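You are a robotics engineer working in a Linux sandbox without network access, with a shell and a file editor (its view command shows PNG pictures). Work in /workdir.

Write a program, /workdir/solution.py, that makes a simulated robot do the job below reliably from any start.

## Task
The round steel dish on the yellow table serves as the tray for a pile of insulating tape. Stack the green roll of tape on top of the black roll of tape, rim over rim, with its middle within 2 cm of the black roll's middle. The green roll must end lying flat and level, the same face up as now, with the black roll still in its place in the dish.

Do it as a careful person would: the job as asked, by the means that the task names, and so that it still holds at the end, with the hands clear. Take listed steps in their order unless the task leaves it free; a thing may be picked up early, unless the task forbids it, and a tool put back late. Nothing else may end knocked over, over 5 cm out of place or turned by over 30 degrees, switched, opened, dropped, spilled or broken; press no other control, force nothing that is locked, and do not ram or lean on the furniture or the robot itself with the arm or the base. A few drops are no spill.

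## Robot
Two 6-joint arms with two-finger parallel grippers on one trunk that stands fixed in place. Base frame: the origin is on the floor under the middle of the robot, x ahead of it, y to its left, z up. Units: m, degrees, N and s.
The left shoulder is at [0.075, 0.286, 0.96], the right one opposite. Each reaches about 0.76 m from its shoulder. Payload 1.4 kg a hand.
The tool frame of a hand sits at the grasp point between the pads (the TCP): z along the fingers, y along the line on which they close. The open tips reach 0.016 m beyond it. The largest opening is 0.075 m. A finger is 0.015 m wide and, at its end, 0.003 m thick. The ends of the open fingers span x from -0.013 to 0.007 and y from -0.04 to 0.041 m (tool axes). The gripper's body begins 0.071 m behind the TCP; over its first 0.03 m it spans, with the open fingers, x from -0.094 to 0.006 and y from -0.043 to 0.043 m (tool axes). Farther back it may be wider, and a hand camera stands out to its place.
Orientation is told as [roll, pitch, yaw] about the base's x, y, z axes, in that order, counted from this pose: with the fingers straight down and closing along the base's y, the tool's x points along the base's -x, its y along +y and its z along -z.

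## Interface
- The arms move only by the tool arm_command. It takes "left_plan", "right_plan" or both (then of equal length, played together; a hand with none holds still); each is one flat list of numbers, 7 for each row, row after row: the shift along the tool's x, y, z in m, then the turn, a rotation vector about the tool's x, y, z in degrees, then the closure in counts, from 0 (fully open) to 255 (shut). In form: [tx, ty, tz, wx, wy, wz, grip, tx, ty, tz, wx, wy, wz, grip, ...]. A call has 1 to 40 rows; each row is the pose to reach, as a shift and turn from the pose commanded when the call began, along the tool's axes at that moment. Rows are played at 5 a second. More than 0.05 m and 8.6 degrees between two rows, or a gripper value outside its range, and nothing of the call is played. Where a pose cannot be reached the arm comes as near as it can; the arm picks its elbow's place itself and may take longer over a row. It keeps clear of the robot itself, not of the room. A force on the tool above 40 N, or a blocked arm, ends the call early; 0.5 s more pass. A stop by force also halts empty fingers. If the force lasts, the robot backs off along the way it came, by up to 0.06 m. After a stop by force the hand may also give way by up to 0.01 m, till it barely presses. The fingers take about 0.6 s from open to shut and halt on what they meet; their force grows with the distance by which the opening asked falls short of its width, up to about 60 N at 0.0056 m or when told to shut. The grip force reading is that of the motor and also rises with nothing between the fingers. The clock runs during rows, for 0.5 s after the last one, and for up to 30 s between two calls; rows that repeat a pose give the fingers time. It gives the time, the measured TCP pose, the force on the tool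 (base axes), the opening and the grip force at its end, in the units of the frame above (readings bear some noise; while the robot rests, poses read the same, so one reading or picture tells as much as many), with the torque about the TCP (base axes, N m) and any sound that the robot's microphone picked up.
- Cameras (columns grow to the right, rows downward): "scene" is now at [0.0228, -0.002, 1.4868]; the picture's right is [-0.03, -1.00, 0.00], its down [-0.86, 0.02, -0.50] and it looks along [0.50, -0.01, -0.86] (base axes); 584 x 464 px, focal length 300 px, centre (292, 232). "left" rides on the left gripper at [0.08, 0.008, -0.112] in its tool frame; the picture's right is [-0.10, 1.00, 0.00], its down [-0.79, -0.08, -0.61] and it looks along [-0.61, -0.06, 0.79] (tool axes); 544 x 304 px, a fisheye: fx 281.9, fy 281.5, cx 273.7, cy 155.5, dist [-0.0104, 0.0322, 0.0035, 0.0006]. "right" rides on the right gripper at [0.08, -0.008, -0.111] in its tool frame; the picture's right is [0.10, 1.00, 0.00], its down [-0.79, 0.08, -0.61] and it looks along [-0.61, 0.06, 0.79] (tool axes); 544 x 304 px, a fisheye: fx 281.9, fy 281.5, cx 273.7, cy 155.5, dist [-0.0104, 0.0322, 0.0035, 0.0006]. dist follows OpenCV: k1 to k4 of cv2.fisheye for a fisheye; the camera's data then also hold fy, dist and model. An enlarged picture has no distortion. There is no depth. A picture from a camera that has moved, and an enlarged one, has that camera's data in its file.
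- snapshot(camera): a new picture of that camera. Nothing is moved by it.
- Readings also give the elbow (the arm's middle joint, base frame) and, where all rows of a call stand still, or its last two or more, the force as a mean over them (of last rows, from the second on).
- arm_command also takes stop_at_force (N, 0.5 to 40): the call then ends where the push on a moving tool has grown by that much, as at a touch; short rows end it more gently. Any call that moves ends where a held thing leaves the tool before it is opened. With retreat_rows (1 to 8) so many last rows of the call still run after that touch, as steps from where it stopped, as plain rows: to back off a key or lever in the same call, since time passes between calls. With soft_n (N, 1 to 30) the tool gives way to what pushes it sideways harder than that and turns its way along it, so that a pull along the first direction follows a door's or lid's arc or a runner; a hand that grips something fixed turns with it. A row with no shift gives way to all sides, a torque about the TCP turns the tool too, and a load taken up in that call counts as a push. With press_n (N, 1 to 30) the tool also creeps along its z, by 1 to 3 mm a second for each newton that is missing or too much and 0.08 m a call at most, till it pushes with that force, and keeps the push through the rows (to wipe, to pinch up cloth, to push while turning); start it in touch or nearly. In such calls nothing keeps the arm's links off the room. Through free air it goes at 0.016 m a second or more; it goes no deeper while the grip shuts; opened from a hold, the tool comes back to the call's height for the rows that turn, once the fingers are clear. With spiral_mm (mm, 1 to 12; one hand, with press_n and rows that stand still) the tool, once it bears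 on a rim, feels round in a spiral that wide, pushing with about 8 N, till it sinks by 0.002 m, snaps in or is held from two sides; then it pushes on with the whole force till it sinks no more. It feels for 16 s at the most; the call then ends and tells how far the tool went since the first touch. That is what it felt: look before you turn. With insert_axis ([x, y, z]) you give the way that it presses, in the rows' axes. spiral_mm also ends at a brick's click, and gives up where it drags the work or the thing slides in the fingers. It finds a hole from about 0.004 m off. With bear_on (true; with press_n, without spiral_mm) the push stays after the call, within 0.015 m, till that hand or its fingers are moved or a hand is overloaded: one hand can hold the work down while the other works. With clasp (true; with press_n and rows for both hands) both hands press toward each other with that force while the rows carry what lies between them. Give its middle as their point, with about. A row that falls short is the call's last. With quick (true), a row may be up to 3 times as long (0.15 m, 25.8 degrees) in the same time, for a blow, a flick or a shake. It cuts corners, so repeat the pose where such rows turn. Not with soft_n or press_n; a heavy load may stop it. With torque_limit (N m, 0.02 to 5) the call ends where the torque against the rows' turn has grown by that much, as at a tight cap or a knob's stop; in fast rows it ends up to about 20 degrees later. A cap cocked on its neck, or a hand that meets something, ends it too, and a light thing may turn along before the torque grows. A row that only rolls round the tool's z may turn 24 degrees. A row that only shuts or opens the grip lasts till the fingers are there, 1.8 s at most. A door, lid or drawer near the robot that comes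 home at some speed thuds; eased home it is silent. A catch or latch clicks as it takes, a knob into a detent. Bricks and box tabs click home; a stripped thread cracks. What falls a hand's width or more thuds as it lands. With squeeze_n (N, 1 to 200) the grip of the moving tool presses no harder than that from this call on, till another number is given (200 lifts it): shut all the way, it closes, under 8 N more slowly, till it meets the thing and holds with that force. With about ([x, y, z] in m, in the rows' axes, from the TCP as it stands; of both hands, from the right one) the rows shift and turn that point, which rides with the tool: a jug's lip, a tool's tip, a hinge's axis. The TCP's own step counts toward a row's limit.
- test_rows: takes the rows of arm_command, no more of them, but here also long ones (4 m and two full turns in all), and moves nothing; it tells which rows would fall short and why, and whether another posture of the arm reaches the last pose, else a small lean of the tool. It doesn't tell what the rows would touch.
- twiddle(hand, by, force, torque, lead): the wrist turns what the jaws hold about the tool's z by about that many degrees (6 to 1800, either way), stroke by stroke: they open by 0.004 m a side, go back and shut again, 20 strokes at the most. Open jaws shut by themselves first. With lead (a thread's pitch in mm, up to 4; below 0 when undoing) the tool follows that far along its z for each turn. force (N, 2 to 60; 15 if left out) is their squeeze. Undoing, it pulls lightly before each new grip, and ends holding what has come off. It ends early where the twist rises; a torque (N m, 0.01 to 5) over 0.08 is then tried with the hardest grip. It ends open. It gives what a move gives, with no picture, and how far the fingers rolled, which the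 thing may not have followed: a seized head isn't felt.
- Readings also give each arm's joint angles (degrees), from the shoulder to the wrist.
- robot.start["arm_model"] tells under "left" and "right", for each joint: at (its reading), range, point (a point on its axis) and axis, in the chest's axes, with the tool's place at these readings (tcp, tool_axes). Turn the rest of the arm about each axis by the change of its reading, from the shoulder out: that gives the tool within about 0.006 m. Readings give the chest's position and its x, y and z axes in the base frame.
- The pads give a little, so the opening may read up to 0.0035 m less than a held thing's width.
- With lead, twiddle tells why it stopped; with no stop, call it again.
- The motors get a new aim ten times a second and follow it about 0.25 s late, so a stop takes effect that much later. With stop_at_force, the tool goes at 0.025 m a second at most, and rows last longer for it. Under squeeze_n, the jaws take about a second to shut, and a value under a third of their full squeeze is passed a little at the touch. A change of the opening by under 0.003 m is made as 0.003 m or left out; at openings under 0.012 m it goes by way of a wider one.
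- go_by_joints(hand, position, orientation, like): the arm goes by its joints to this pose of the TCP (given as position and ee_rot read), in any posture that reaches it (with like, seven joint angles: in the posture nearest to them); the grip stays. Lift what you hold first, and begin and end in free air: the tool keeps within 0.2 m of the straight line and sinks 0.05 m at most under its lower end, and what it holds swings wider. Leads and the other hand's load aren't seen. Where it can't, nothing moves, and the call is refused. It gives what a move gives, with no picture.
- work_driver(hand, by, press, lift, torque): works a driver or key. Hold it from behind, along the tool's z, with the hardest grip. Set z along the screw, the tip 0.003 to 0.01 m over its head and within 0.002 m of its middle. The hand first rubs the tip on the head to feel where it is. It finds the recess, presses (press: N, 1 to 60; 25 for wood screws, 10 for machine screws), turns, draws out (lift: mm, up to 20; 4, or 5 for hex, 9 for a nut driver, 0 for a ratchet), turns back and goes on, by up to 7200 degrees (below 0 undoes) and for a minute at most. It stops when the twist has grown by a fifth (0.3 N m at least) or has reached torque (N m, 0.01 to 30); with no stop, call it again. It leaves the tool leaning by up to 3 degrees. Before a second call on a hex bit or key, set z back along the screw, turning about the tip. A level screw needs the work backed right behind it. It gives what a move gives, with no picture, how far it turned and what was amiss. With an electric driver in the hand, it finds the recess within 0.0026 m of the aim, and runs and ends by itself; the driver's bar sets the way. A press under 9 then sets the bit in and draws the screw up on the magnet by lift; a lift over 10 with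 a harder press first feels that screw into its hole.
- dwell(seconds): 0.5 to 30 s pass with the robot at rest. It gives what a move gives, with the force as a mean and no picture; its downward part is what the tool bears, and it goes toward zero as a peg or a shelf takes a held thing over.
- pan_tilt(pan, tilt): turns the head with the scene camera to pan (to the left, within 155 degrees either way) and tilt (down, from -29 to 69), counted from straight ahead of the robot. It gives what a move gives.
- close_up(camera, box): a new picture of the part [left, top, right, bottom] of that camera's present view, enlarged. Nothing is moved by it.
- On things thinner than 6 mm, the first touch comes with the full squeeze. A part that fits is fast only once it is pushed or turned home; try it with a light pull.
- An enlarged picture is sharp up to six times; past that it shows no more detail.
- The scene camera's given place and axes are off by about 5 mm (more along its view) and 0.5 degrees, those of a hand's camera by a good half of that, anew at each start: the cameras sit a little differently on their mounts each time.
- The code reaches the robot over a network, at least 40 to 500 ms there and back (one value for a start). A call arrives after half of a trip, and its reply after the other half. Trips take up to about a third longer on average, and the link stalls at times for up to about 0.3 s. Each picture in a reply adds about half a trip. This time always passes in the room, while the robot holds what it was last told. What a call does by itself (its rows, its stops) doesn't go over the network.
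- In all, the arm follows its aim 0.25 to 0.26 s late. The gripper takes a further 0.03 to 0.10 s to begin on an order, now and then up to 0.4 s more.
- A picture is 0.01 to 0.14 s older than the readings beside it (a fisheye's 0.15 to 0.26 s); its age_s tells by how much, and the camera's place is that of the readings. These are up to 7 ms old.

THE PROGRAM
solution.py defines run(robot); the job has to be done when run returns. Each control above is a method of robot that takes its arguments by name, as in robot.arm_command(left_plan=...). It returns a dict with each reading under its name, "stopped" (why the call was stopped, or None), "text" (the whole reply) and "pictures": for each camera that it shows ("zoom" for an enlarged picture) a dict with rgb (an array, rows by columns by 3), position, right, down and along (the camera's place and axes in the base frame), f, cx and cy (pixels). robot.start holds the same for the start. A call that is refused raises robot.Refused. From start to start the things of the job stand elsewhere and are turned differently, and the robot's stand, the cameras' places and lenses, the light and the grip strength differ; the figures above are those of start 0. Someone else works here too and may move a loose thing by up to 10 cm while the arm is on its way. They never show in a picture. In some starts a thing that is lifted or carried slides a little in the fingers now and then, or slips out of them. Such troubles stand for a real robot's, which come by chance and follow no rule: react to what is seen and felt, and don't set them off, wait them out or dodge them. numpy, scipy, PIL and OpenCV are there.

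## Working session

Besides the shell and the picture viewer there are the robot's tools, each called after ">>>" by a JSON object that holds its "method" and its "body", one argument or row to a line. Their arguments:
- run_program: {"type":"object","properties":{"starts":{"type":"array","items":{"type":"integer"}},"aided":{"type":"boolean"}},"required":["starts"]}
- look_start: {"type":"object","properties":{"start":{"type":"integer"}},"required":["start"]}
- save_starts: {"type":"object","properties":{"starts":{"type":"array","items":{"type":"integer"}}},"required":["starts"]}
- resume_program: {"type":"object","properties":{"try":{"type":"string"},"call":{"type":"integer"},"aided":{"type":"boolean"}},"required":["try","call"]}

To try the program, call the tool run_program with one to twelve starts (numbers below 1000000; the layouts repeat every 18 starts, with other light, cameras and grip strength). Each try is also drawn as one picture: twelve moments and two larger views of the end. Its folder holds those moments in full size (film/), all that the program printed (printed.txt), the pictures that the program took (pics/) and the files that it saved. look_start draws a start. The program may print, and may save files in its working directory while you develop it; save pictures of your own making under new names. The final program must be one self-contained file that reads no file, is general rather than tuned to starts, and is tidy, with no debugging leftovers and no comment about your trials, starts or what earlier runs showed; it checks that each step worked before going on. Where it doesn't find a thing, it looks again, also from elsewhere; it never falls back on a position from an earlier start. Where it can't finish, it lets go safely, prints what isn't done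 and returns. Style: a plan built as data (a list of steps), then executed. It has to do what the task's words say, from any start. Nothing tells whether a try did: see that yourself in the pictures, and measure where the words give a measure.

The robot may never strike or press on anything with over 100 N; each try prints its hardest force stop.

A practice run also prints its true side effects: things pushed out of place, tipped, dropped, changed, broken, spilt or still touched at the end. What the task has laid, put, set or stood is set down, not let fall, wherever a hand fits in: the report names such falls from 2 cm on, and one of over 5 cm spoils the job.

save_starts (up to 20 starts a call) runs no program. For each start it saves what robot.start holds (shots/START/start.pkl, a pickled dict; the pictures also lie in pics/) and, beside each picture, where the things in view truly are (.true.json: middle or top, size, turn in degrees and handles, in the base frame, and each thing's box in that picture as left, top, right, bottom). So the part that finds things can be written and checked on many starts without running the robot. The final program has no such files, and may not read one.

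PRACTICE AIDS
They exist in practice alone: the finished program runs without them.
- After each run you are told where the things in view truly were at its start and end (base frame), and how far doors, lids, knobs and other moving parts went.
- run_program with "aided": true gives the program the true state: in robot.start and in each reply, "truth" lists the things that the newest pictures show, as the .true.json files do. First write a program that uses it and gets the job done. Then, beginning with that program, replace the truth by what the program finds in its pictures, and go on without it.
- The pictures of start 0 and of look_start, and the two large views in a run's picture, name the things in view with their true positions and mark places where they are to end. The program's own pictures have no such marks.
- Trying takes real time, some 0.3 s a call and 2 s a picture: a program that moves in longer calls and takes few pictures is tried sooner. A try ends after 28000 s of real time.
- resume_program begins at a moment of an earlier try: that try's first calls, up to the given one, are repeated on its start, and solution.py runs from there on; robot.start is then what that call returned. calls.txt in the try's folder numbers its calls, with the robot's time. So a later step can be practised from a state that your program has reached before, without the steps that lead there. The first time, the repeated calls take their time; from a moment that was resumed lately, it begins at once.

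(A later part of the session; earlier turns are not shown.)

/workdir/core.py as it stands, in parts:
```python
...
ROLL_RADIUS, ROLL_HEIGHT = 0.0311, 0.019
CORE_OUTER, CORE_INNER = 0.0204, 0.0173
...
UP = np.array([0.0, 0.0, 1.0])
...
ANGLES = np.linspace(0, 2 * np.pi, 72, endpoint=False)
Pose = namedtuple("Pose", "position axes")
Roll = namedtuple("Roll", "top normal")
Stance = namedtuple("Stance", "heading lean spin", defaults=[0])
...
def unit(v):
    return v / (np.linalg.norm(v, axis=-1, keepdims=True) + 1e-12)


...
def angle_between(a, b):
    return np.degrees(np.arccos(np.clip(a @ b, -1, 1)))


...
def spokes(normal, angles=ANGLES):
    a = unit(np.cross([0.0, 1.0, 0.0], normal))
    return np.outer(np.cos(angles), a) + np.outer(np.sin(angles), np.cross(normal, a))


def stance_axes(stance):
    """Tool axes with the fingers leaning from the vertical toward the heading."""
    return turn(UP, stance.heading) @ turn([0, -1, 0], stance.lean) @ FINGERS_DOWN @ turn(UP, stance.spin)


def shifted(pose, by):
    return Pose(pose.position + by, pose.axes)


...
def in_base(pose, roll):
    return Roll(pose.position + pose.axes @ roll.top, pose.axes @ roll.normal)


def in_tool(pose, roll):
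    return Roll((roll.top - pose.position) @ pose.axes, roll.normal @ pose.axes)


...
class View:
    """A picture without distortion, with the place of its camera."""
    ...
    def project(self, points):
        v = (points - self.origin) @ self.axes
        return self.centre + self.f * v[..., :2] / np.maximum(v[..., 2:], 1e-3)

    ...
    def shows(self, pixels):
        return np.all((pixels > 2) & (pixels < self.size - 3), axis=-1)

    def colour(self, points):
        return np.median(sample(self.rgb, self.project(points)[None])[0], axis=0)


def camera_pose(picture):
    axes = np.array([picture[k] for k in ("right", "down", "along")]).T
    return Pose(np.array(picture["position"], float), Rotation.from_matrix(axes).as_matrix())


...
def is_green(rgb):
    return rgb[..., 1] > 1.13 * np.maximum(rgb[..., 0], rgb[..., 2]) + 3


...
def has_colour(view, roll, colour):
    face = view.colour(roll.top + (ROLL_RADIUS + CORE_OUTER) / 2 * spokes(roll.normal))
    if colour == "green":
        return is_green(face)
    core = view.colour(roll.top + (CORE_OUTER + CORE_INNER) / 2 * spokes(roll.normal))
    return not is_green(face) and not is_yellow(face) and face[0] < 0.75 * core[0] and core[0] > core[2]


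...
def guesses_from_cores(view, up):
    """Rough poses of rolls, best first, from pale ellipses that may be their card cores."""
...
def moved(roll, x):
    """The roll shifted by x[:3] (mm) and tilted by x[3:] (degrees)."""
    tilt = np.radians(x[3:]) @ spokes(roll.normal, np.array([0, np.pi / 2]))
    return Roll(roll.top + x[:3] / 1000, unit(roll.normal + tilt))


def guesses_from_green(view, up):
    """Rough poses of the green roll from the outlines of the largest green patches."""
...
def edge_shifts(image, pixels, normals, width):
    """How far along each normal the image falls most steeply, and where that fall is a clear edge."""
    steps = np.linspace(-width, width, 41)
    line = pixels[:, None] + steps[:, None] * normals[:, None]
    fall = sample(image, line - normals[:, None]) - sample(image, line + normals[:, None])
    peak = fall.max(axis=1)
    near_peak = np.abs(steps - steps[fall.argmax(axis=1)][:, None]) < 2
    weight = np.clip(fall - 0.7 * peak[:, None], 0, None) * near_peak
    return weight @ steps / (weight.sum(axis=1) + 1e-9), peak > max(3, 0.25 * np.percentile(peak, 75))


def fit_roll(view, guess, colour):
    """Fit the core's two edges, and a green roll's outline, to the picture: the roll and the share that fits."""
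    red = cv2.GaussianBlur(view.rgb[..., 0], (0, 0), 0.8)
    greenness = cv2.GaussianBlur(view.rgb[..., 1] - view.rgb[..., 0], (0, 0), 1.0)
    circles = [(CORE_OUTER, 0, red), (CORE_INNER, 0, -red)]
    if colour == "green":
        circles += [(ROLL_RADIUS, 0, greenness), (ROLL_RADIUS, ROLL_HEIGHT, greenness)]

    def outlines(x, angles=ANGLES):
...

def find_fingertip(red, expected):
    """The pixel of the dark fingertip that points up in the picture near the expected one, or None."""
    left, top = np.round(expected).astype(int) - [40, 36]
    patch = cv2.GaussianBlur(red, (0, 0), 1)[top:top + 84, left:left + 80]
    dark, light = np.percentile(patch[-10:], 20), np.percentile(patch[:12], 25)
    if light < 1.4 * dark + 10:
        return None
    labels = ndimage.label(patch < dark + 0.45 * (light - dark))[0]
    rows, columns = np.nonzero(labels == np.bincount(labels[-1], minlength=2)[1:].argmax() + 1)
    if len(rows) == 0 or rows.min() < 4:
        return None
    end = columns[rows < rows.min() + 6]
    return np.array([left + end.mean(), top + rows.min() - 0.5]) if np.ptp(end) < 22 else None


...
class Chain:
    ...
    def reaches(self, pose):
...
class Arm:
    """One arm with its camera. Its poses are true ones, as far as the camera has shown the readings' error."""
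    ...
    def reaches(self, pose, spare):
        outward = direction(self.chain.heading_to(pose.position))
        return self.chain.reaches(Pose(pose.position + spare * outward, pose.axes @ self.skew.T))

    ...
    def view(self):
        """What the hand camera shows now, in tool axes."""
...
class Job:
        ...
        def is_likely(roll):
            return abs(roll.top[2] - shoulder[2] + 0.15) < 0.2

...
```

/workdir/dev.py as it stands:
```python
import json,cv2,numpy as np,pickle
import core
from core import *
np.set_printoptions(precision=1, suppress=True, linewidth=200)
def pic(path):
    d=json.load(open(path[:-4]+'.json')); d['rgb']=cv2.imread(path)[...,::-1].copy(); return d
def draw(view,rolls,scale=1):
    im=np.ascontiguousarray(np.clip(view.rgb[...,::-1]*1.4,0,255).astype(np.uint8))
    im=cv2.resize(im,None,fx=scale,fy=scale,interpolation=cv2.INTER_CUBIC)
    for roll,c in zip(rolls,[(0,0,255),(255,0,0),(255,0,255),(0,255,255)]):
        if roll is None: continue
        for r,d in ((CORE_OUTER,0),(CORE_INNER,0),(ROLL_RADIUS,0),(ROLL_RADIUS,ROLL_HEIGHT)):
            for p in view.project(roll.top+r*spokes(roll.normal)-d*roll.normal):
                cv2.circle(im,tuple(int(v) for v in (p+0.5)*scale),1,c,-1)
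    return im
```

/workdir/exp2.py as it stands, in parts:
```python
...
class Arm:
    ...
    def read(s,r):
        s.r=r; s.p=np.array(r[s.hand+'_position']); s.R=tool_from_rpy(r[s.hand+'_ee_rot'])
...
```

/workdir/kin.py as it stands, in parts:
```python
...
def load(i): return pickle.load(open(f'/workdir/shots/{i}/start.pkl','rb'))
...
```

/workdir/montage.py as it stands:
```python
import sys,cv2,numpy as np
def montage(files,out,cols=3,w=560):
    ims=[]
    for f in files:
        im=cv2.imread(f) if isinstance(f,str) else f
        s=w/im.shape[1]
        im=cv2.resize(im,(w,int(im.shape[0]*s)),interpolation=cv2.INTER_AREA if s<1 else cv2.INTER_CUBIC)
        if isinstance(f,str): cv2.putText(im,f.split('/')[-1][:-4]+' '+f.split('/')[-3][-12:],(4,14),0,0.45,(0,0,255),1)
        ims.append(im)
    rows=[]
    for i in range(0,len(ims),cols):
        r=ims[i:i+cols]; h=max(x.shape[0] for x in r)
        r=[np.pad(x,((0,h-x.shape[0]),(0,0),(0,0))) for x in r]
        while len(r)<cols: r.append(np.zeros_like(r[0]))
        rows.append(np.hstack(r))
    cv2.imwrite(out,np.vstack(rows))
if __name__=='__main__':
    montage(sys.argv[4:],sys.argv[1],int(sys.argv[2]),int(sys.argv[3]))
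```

View /workdir/m.png

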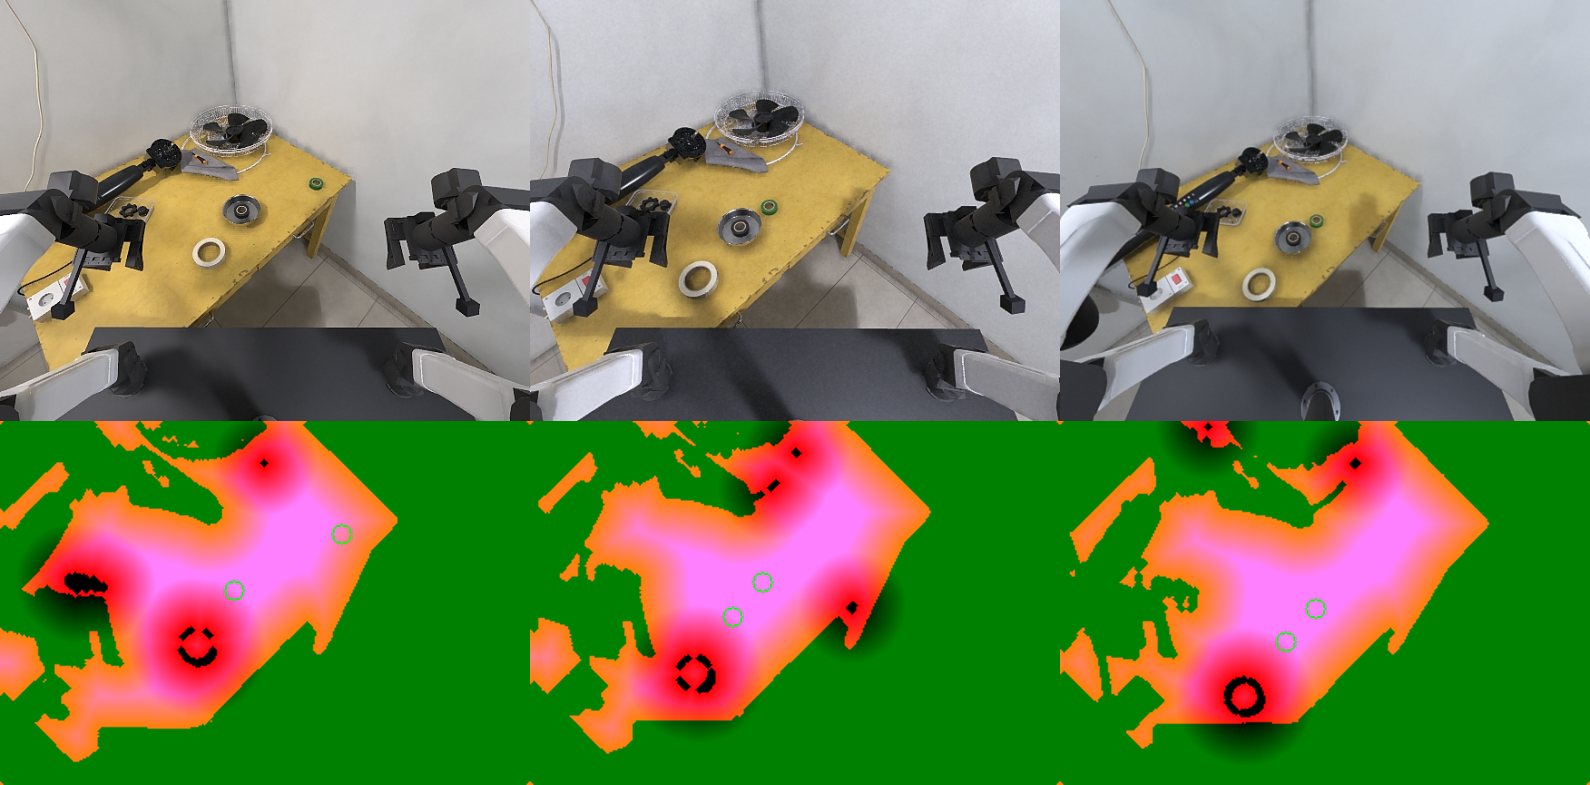

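```bash
cd /workdir && cp core.py core_v1.py && python3 - <<'E'
s=open('core.py').read()
a=s.index('def fit_roll'); b=s.index('def find_fingertip')
new='''def visible_edges(roll, sight, colour):
    """The edges that show from that side of the roll, as rows of (kind, radius, depth, angle, along the axis)."""
    height = sight @ roll.normal
    x, y = spokes(roll.normal, np.array([0, np.pi / 2])) @ sight
    edges = []
    if height > 0:
        edges += [(kind, radius, 0, angle, 0) for kind, radius in enumerate((CORE_OUTER, CORE_INNER)) for angle in ANGLES]
    if colour == "green":
        near = x * np.cos(ANGLES) + y * np.sin(ANGLES) > ROLL_RADIUS
        edges += [(2, ROLL_RADIUS, 0, angle, 0) for angle in ANGLES[near != (height > 0)]]
        edges += [(2, ROLL_RADIUS, ROLL_HEIGHT, angle, 0) for angle in ANGLES[near == (height > -ROLL_HEIGHT)]]
        if np.hypot(x, y) > 0.3 * np.linalg.norm(sight):
            half = np.arccos(min(1, ROLL_RADIUS / np.hypot(x, y)))
            edges += [(3, ROLL_RADIUS, depth, np.arctan2(y, x) + side * half, 1)
                      for side in (-1, 1) for depth in np.linspace(0.1, 0.9, 10) * ROLL_HEIGHT]
    return np.array(edges).reshape(-1, 5).T


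def fit_roll(view, guess, colour):
    """Fit the core's two edges, and a green roll's outline, to the picture: the roll and the share that fits."""
    red = cv2.GaussianBlur(view.rgb[..., 0], (0, 0), 0.8)
    greenness = cv2.GaussianBlur(view.rgb[..., 1] - view.rgb[..., 0], (0, 0), 1.0)
    x = np.zeros(5)
    for search in (0.004, 0.003, 0.002, 0.001, 0.0008):
        roll = moved(guess, x)
        sight = view.origin - roll.top
        kind, radius, depth, angle, upright = visible_edges(roll, sight, colour)
        if len(kind) == 0:
            return guess, 0

        def outline(x, step=0.0):
            roll = moved(guess, x)
            out = radius[:, None] * spokes(roll.normal, angle + step * (1 - upright))
            return view.project(roll.top + out - np.outer(depth + 0.1 * step * upright, roll.normal))

        pixels = outline(x)
        middles = view.project(roll.top - np.outer(kind > 1, roll.normal) * ROLL_HEIGHT / 2)
        normals = unit(outline(x, 0.01) - pixels)[:, ::-1] * [1, -1]
        normals *= np.sign(np.sum(normals * (pixels - middles), axis=1))[:, None]
        scale = view.f / np.linalg.norm(sight)
        shifts, used = np.zeros(len(kind)), view.shows(pixels)
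        for k, image in enumerate((red, -red, greenness, greenness)):
            part = kind == k
            if part.any():
                shifts[part], clear = edge_shifts(image, pixels[part], normals[part], max(2.5, search * scale))
                used[part] &= clear

        def errors(x):
            return np.sum((outline(x) - pixels) * normals, axis=1) - shifts

        tolerance = max(1.2, 0.0004 * scale)
        x = least_squares(lambda x: np.r_[errors(x)[used], x[3:] / 10], x,
                          loss="cauchy", f_scale=0.6 * tolerance, max_nfev=20).x
    fits = used & (np.abs(errors(x)) < tolerance)
    outer, inner, rims, sides = (fits[kind == k].mean() if k in kind else 0 for k in range(4))
    weights = [np.clip(4 * unit(sight) @ roll.normal - 0.4, 1e-3, 1), 2 in kind, 0.4 * (3 in kind)]
    return moved(guess, x), np.average([min(outer, inner), rims, sides], weights=weights)


def find_roll(view, colour, up, is_likely, hints=()):
    """The roll of that colour that fits the picture best, or None, and the share of its edges that fits."""
    guesses = [roll for roll in guesses_from_cores(view, up) if is_likely(roll) and has_colour(view, roll, colour)]
    guesses = list(hints) + guesses[:4] + (guesses_from_green(view, up) if colour == "green" else [])
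    best, best_share = None, 0.5
    for guess in filter(is_likely, guesses):
        roll, share = fit_roll(view, guess, colour)
        if share > best_share and is_likely(roll) and (colour == "green" or has_colour(view, roll, colour)):
            best, best_share = roll, share
        if best_share > 0.85:
            break
    return best, best_share


'''
open('core.py','w').write(s[:a]+new+s[b:])
E
cat > ds.py <<'E'
"""dataset of hand pictures from aided runs"""
from dev import *
import kin,glob,re,os
class R: pass
def dataset(run):
    s=int(run.split('start')[1]); D=f'runs/{run}'
    r=R(); r.start=kin.load(s); arms={h:Arm(r,h) for h in('left','right')}
    calls=[int(l.split()[0]) for l in open(D+'/calls.txt') if 'close_up' in l]
    pics=dict(zip(calls,sorted(glob.glob(D+'/pics/*_zoom.png'))))
    L=open(D+'/log.txt').read().split('\n'); hand=None; shift={}; skew={}; out=[]; last=0; off={}
    num=lambda t: np.array([float(v) for v in re.findall(r'-?\d+\.?\d*',t)])
    for l in L:
        m=re.search(r'#(\d+)',l)
        if m: last=int(m.group(1))
        if l.startswith('PLAN'): hand=l.split()[2]
        if 'calib' in l and '[' in l: shift[l.split()[1]]=num(l.split('[')[1])/1e3
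        kind=None
        if ' locate ' in l and 'SETBACK' not in l: kind=l.split()[2]; n=last
        elif ' held ' in l and 'SETBACK' not in l: kind='held'; n=last
        elif 'SETBACK held_roll' in l: kind='held'; n=last+1
        if not kind or n not in pics: continue
        T=re.findall(r'\[([^\[\]]*)\] tilt (\d+)',l)
        if len(T)<2: continue
        T=[(num(a),int(b)) for a,b in T]; blk=min(T,key=lambda t:abs(t[0][2]-0.783)); grn=[t for t in T if t is not blk][0]
        tr=blk if kind=='black' else grn
        if kind=='green' and hand not in skew: skew[hand]=Rotation.from_rotvec(num(re.search(r'skew \[(.*?)\]',l).group(1)),degrees=True).as_matrix(); off[hand]=num(re.search(r'\[(.*?)\]',l).group(1))/1e3-tr[0]-0.0095*UP
        a=arms[hand]; p=pic(pics[n]); cam=camera_pose(p); axes=cam.axes@a.mount.axes.T
        pose=Pose(cam.position-axes@a.mount.position,axes@skew[hand])
        out.append(dict(run=run,n=n,kind=kind,view=View(p,shifted(a.mount,shift.get(hand,np.zeros(3)))),pose=pose,truth=Roll(tr[0]+0.0095*UP+off[hand],UP),tilt=tr[1],file=pics[n]))
    return out
if __name__=='__main__':
    import sys,time
    rng=np.random.default_rng(0)
    for run in sys.argv[1:]:
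        row=[]
        for d in dataset(run):
            hint=in_tool(d['pose'],Roll(d['truth'].top+rng.normal(size=3)*0.002,UP))
            f,s=find_roll(d['view'],'black' if d['kind']=='black' else 'green',hint.normal,lambda r:np.linalg.norm(r.top-hint.top)<0.05,[hint])
            if f is None: row.append(f"{d['n']}{d['kind'][0]}:NONE"); continue
            b=in_base(d['pose'],f)
            row.append(f"{d['n']}{d['kind'][0]}:{s:.2f}/{np.linalg.norm(b.top-d['truth'].top)*1e3:.0f}mm/{angle_between(b.normal,UP):.0f}v{d['tilt']}")
        print(run,' '.join(row))
E
for r in 007_start7 007_start14 006_start10 006_start5 006_start17 006_start4; do python3 ds.py $r & done; wait
```

```text
006_start10 9g:0.99/1mm/0v0 11g:0.98/4mm/0v0 13g:1.00/4mm/0v0 15g:0.99/4mm/0v0 17g:0.99/3mm/0v0 19g:0.99/3mm/0v0 21g:0.75/2mm/0v0 24h:0.75/3mm/0v0 26h:0.72/1mm/6v5 26b:1.00/3mm/0v0 28h:0.71/2mm/1v0 28b:1.00/2mm/0v0 30h:0.82/4mm/2v3 44g:1.00/4mm/0v0 46g:0.99/3mm/0v0 48g:1.00/3mm/0v0 50g:0.99/3mm/0v0 52g:0.99/3mm/0v0 54g:0.82/2mm/0v0 57h:0.78/2mm/1v1 59h:0.80/3mm/1v0 59b:1.00/3mm/0v0 61h:0.76/3mm/1v0 61b:0.99/3mm/0v0 63h:0.80/3mm/0v1 65h:0.71/3mm/1v0 67h:0.65/3mm/1v1 70g:0.94/5mm/1v0
006_start5 9g:0.97/1mm/0v0 11g:0.98/3mm/0v0 22g:0.96/6mm/1v0 24g:0.96/5mm/1v0 26g:0.96/5mm/1v0 28g:0.97/5mm/1v0 30g:0.95/5mm/1v0 32g:0.76/5mm/1v0 34g:0.75/5mm/1v0 36g:0.80/5mm/1v0 38g:0.77/5mm/1v0 42h:0.88/3mm/2v1 44h:0.91/2mm/2v1 44b:1.00/4mm/1v0 46h:0.92/3mm/2v1 46b:1.00/4mm/1v0 48h:0.92/3mm/2v1 48b:1.00/4mm/1v0 50h:0.94/4mm/1v0 52h:0.89/4mm/0v0 55g:0.98/4mm/1v0
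007_start14 9g:0.97/1mm/0v0 11g:0.98/9mm/0v0 13g:1.00/8mm/0v0 22g:0.93/0mm/0v0 24g:0.95/3mm/0v0 26g:0.97/3mm/0v0 28g:0.87/4mm/1v0 30g:0.84/4mm/1v0 32g:0.86/4mm/1v0 34g:0.84/5mm/1v0 36g:0.84/5mm/1v0 38g:0.69/6mm/1v0 40g:NONE 43h:0.75/5mm/3v2 45h:0.73/4mm/2v1 45b:1.00/4mm/1v0 47h:0.71/5mm/1v1 47b:1.00/4mm/1v0 49h:NONE 51h:NONE 54g:0.95/5mm/1v0
006_start4 9g:0.89/0mm/0v0 11g:0.89/2mm/0v0 13g:0.86/2mm/0v0 15g:0.83/3mm/0v0 17g:0.79/4mm/0v0 20h:0.74/4mm/2v2 22h:0.82/3mm/1v1 22b:0.62/3mm/0v0 24h:0.80/3mm/1v1 24b:0.65/4mm/0v0 26h:0.80/4mm/1v1 26b:0.64/4mm/0v0 28h:0.84/3mm/0v0 30h:0.80/3mm/0v0 33g:0.93/3mm/0v0
007_start7 9g:0.96/0mm/0v0 11g:0.93/1mm/0v0 13g:0.88/1mm/0v0 15g:0.94/2mm/0v0 17g:NONE 19g:0.72/10mm/1v0 21g:NONE 23g:0.73/10mm/1v0 27h:0.60/2mm/4v3 29h:NONE 29b:0.93/6mm/2v0 31h:NONE 31b:1.00/5mm/2v0 33h:NONE 33b:1.00/4mm/2v0 35h:0.52/5mm/5v6 35b:1.00/4mm/2v0 37h:NONE 39h:NONE 53g:0.96/1mm/0v0 55g:0.95/2mm/0v0 57g:0.94/3mm/0v0 59g:0.92/3mm/0v0 61g:0.80/2mm/0v0 63g:0.75/3mm/0v0 66h:0.75/2mm/4v4 68h:0.73/3mm/4v4 68b:0.68/2mm/0v0 70h:0.78/2mm/5v5 70b:1.00/2mm/0v0 72h:0.72/3mm/5v5 72b:1.00/3mm/0v0 74h:0.73/3mm/5v5 74b:1.00/2mm/0v0 76h:0.74/3mm/5v5 78h:0.69/3mm/6v6 81g:0.99/2mm/0v0
006_start17 9g:0.90/0mm/0v0 11g:0.87/2mm/0v0 13g:0.86/3mm/0v0 16g:0.81/4mm/0v0 29g:0.95/2mm/0v0 31g:0.95/2mm/0v0 33g:0.94/3mm/0v0 35g:0.96/5mm/0v0 37g:0.90/4mm/0v0 39g:0.93/4mm/0v0 41g:0.94/4mm/0v0 43g:0.93/6mm/0v0 45g:0.89/5mm/0v0 47g:0.87/6mm/0v0 50h:0.83/3mm/1v2 52h:0.80/7mm/2v2 52b:0.67/7mm/1v0 54h:0.78/7mm/0v1 54b:0.94/7mm/1v0 56h:0.80/7mm/1v1 70g:0.92/1mm/0v0 72g:0.96/2mm/0v0 74g:0.94/3mm/0v0 76g:0.91/3mm/0v0 78g:0.92/5mm/0v0 80g:0.90/6mm/0v0 83h:0.91/3mm/1v2 85h:0.85/7mm/1v2 85b:0.64/7mm/1v0 87h:0.90/7mm/1v0 87b:0.90/7mm/1v0 89h:0.94/7mm/1v0 91h:0.87/6mm/1v1 94g:0.99/6mm/1v0
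```

```bash
cd /workdir && cat > t6.py <<'E'
from ds import *
from montage import montage
import sys
ims=[]
for run,ns in (('007_start7',(17,21,29,33,37,39)),('007_start14',(40,49,51))):
    for d in dataset(run):
        if d['n'] in ns and d['kind']!='black':
            hint=in_tool(d['pose'],d['truth'])
            f,s=fit_roll(d['view'],hint,'green')
            b=in_base(d['pose'],f)
            print(d['n'],round(s,2),(b.top-d['truth'].top)*1e3,round(angle_between(b.normal,UP)),d['tilt'])
            ims.append(draw(d['view'],[None,f],1)[220:450,70:480])
montage(ims,'m.png',3,560)
E
python3 t6.py
```

```text
17 0.29 [-1.9  2.5  1.4] 11 0
21 0.36 [ 2.2 -1.6 -0.5] 7 0
29 0.42 [-1.5  4.1 -0. ] 6 6
33 0.5 [-0.8  3.2 -1.1] 3 6
37 0.23 [-2.8  2.2  0.9] 6 6
39 0.23 [19.3 -0.7  0.9] 1 6
40 0.25 [-23.9  12.6   7.3] 7 0
49 0.24 [-2.4 -0.4  1.9] 13 0
51 0.16 [15.5 -3.2 -2.7] 12 1
```

View /workdir/m.png

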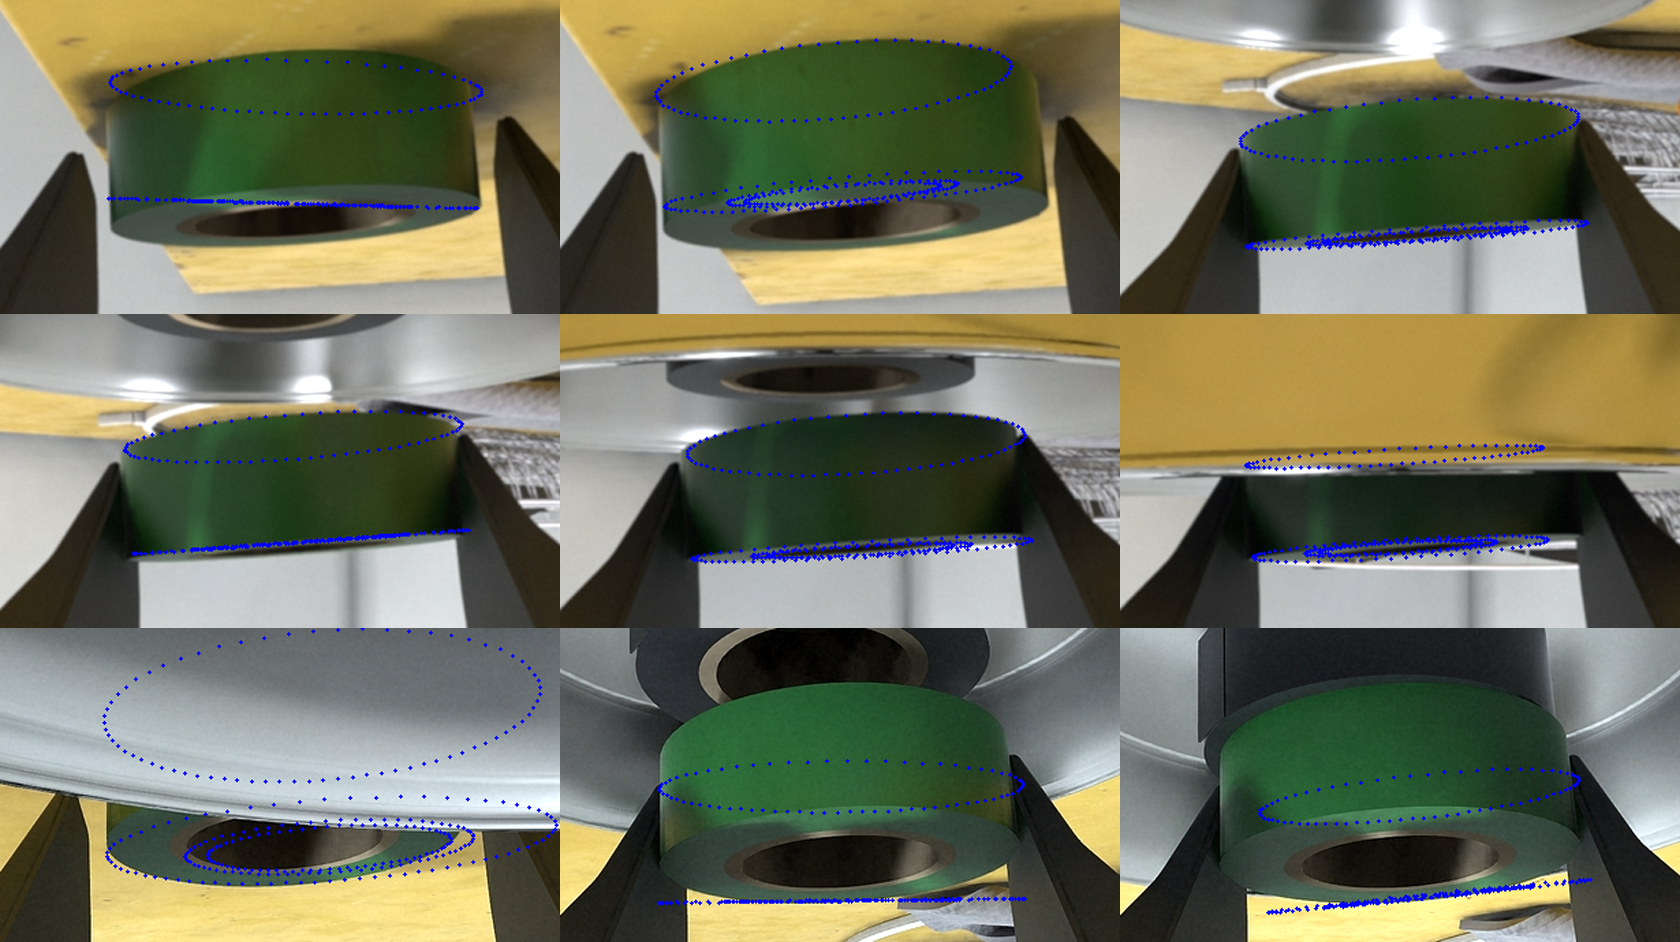

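```bash
cd /workdir && python3 - <<'E'
s=open('core.py').read()
def rep(a,b):
    global s
    assert s.count(a)==1,(s.count(a),a)
    s=s.replace(a,b)
rep('''    """How far along each normal the image falls most steeply, and where that fall is a clear edge."""
''','''    """How far along each normal a grey image falls, or a colour image changes, most steeply; and where clearly so."""
''')
rep('''    peak = fall.max(axis=1)
''','''    if image.ndim == 3:
        fall = np.linalg.norm(fall, axis=-1) * (1 - 0.5 * (steps / width) ** 2)
    peak = fall.max(axis=1)
''')
rep('''peak > max(3, 0.25 * np.percentile(peak, 75))''','''peak > max(3, 0.1 * np.percentile(peak, 75))''')
rep('''ANGLES[near != (height > 0)]''','''ANGLES[near | (height > 0)]''')
rep('''    greenness = cv2.GaussianBlur(view.rgb[..., 1] - view.rgb[..., 0], (0, 0), 1.0)
''','''    colours = cv2.GaussianBlur(16 * np.sqrt(view.rgb), (0, 0), 1.0)
''')
rep('''(red, -red, greenness, greenness)''','''(red, -red, colours, colours)''')
rep('''    for search in (0.004, 0.003, 0.002, 0.001, 0.0008):''','''    for search in (0.003, 0.002, 0.001, 0.0008):''')
rep('''    guesses = list(hints) + guesses[:4] + (guesses_from_green(view, up) if colour == "green" else [])
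''','''    guesses = guesses[:4] + [Roll(hint.top + rise * up, hint.normal) for rise in (0, 0.003, -0.003, 0.006, -0.006)
                             for hint in hints] + (guesses_from_green(view, up) if colour == "green" else [])
''')
rep('''        if share > best_share and is_likely(roll) and (colour == "green" or has_colour(view, roll, colour)):''','''        if share > best_share and is_likely(roll) and has_colour(view, roll, colour):''')
rep('''    if colour == "green":
        return is_green(face)
''','''    if colour == "green":
        wall = view.colour(roll.top - np.outer([0.3, 0.5, 0.7], roll.normal) * ROLL_HEIGHT
                           + ROLL_RADIUS * unit(np.cross(np.cross(roll.normal, view.origin - roll.top), roll.normal)))
        return is_green(face) or is_green(wall)
''')
open('core.py','w').write(s)
E
for r in 007_start7 007_start14 006_start10 006_start5 006_start17 006_start4; do python3 ds.py $r & done; wait
```

```text
006_start4 9g:0.93/0mm/0v0 11g:0.91/2mm/0v0 13g:0.90/2mm/0v0 15g:0.92/3mm/0v0 17g:0.88/4mm/0v0 20h:0.90/4mm/2v2 22h:0.92/3mm/1v1 22b:0.62/3mm/0v0 24h:0.91/3mm/1v1 24b:0.65/4mm/0v0 26h:0.91/4mm/1v1 26b:0.64/4mm/0v0 28h:0.92/3mm/0v0 30h:0.89/3mm/0v0 33g:0.99/3mm/0v0
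007_start14 9g:1.00/1mm/0v0 11g:0.99/9mm/0v0 13g:1.00/8mm/0v0 22g:0.93/0mm/0v0 24g:0.96/3mm/0v0 26g:1.00/3mm/0v0 28g:0.91/4mm/1v0 30g:0.94/4mm/1v0 32g:0.96/4mm/0v0 34g:0.94/5mm/1v0 36g:0.96/5mm/1v0 38g:0.75/6mm/1v0 40g:0.53/6mm/1v0 43h:0.88/5mm/3v2 45h:0.88/4mm/2v1 45b:1.00/4mm/1v0 47h:0.89/5mm/1v1 47b:1.00/4mm/1v0 49h:0.87/5mm/0v0 51h:0.87/6mm/0v1 54g:0.96/5mm/1v0
006_start5 9g:0.95/0mm/0v0 11g:1.00/3mm/0v0 22g:0.94/6mm/1v0 24g:0.95/5mm/1v0 26g:0.96/5mm/1v0 28g:0.94/5mm/1v0 30g:0.98/5mm/1v0 32g:0.90/5mm/1v0 34g:0.85/5mm/1v0 36g:0.92/5mm/1v0 38g:0.91/5mm/1v0 42h:0.95/3mm/2v1 44h:0.97/2mm/2v1 44b:1.00/4mm/1v0 46h:0.96/3mm/2v1 46b:1.00/4mm/1v0 48h:0.96/3mm/2v1 48b:1.00/4mm/1v0 50h:0.95/4mm/1v0 52h:0.92/4mm/0v0 55g:0.97/4mm/1v0
006_start17 9g:0.93/0mm/0v0 11g:0.95/2mm/0v0 13g:0.95/3mm/0v0 16g:0.87/4mm/0v0 29g:0.95/2mm/0v0 31g:0.97/2mm/0v0 33g:0.97/3mm/0v0 35g:0.98/5mm/0v0 37g:1.00/4mm/0v0 39g:0.97/4mm/0v0 41g:0.97/4mm/0v0 43g:0.99/6mm/0v0 45g:0.99/5mm/0v0 47g:0.99/6mm/0v0 50h:0.91/3mm/1v2 52h:0.91/7mm/2v2 52b:0.67/7mm/1v0 54h:0.89/7mm/1v1 54b:0.96/7mm/1v0 56h:0.86/7mm/1v1 70g:0.87/1mm/0v0 72g:0.95/2mm/0v0 74g:0.94/3mm/0v0 76g:0.90/3mm/0v0 78g:0.95/5mm/0v0 80g:0.96/6mm/0v0 83h:0.96/3mm/1v2 85h:0.92/7mm/1v2 85b:0.67/7mm/1v0 87h:0.96/7mm/1v0 87b:0.92/7mm/1v0 89h:0.94/7mm/1v0 91h:0.90/6mm/1v1 94g:0.96/6mm/1v0
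006_start10 9g:1.00/0mm/0v0 11g:1.00/4mm/0v0 13g:1.00/4mm/0v0 15g:1.00/3mm/0v0 17g:1.00/3mm/0v0 19g:1.00/3mm/0v0 21g:0.93/2mm/0v0 24h:0.84/3mm/0v0 26h:0.88/1mm/6v5 26b:1.00/3mm/0v0 28h:0.89/2mm/1v0 28b:1.00/2mm/0v0 30h:0.88/4mm/2v3 44g:1.00/4mm/0v0 46g:1.00/3mm/0v0 48g:1.00/3mm/0v0 50g:1.00/3mm/0v0 52g:1.00/3mm/0v0 54g:0.93/2mm/0v0 57h:0.88/2mm/1v1 59h:0.89/3mm/1v0 59b:1.00/3mm/0v0 61h:0.92/3mm/1v0 61b:0.99/3mm/0v0 63h:0.87/3mm/0v1 65h:0.85/3mm/1v0 67h:0.82/3mm/1v1 70g:0.96/5mm/0v0
007_start7 9g:0.99/0mm/0v0 11g:0.97/1mm/0v0 13g:0.96/1mm/0v0 15g:0.99/2mm/0v0 17g:0.70/9mm/1v0 19g:0.87/10mm/1v0 21g:0.88/10mm/1v0 23g:0.88/10mm/1v0 27h:0.92/1mm/4v3 29h:0.89/4mm/6v6 29b:1.00/6mm/2v0 31h:0.85/4mm/6v6 31b:1.00/5mm/2v0 33h:0.93/3mm/6v6 33b:1.00/4mm/2v0 35h:0.92/2mm/6v6 35b:1.00/4mm/2v0 37h:0.92/2mm/6v6 39h:0.76/5mm/3v6 53g:0.98/1mm/0v0 55g:0.96/2mm/0v0 57g:0.98/3mm/0v0 59g:0.98/2mm/0v0 61g:0.95/2mm/0v0 63g:0.97/3mm/0v0 66h:0.82/2mm/4v4 68h:0.85/3mm/4v4 68b:0.68/2mm/0v0 70h:0.88/2mm/5v5 70b:1.00/2mm/0v0 72h:0.85/3mm/5v5 72b:1.00/3mm/0v0 74h:0.85/3mm/5v5 74b:1.00/2mm/0v0 76h:0.85/3mm/5v5 78h:0.83/3mm/6v6 81g:0.95/2mm/0v0
```

```bash
cd /workdir && python3 - <<'E'
import kin,numpy as np
s=kin.load(0); m=s['arm_model']['right']; print(np.array(m['range']).T, m['at'])
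from core import *
class R: pass
r=R(); r.start=s; a=Arm(r,'right')
for lean in (34,40,44,48,54,58,62,66):
    d=0.55
    while a.chain.reaches(Pose(np.array([0.06+d,-0.3,0.777]),stance_axes(Stance(0,lean)))): d+=0.001
    print(lean,round(d,3),end='; ')
d=0.55
while a.chain.reaches(Pose(np.array([0.06+d,-0.3,0.88]),stance_axes(Stance(0,40)))): d+=0.001
print(d+0.06, a.chain.points[0])
E
```

```text
[[-148.  -88.    0.    2.  -88.    2. -118.]
 [ 173.  118.    0.  175.   88.  178.  118.]] [-34.62, 4.88, 0.0, 95.23, 79.59, 90.55, -34.43]
34 0.635; 40 0.658; 44 0.673; 48 0.687; 54 0.707; 58 0.718; 62 0.729; 66 0.738; 0.7020000000000002 [ 0.06012  -0.300076  0.9189  ]
```

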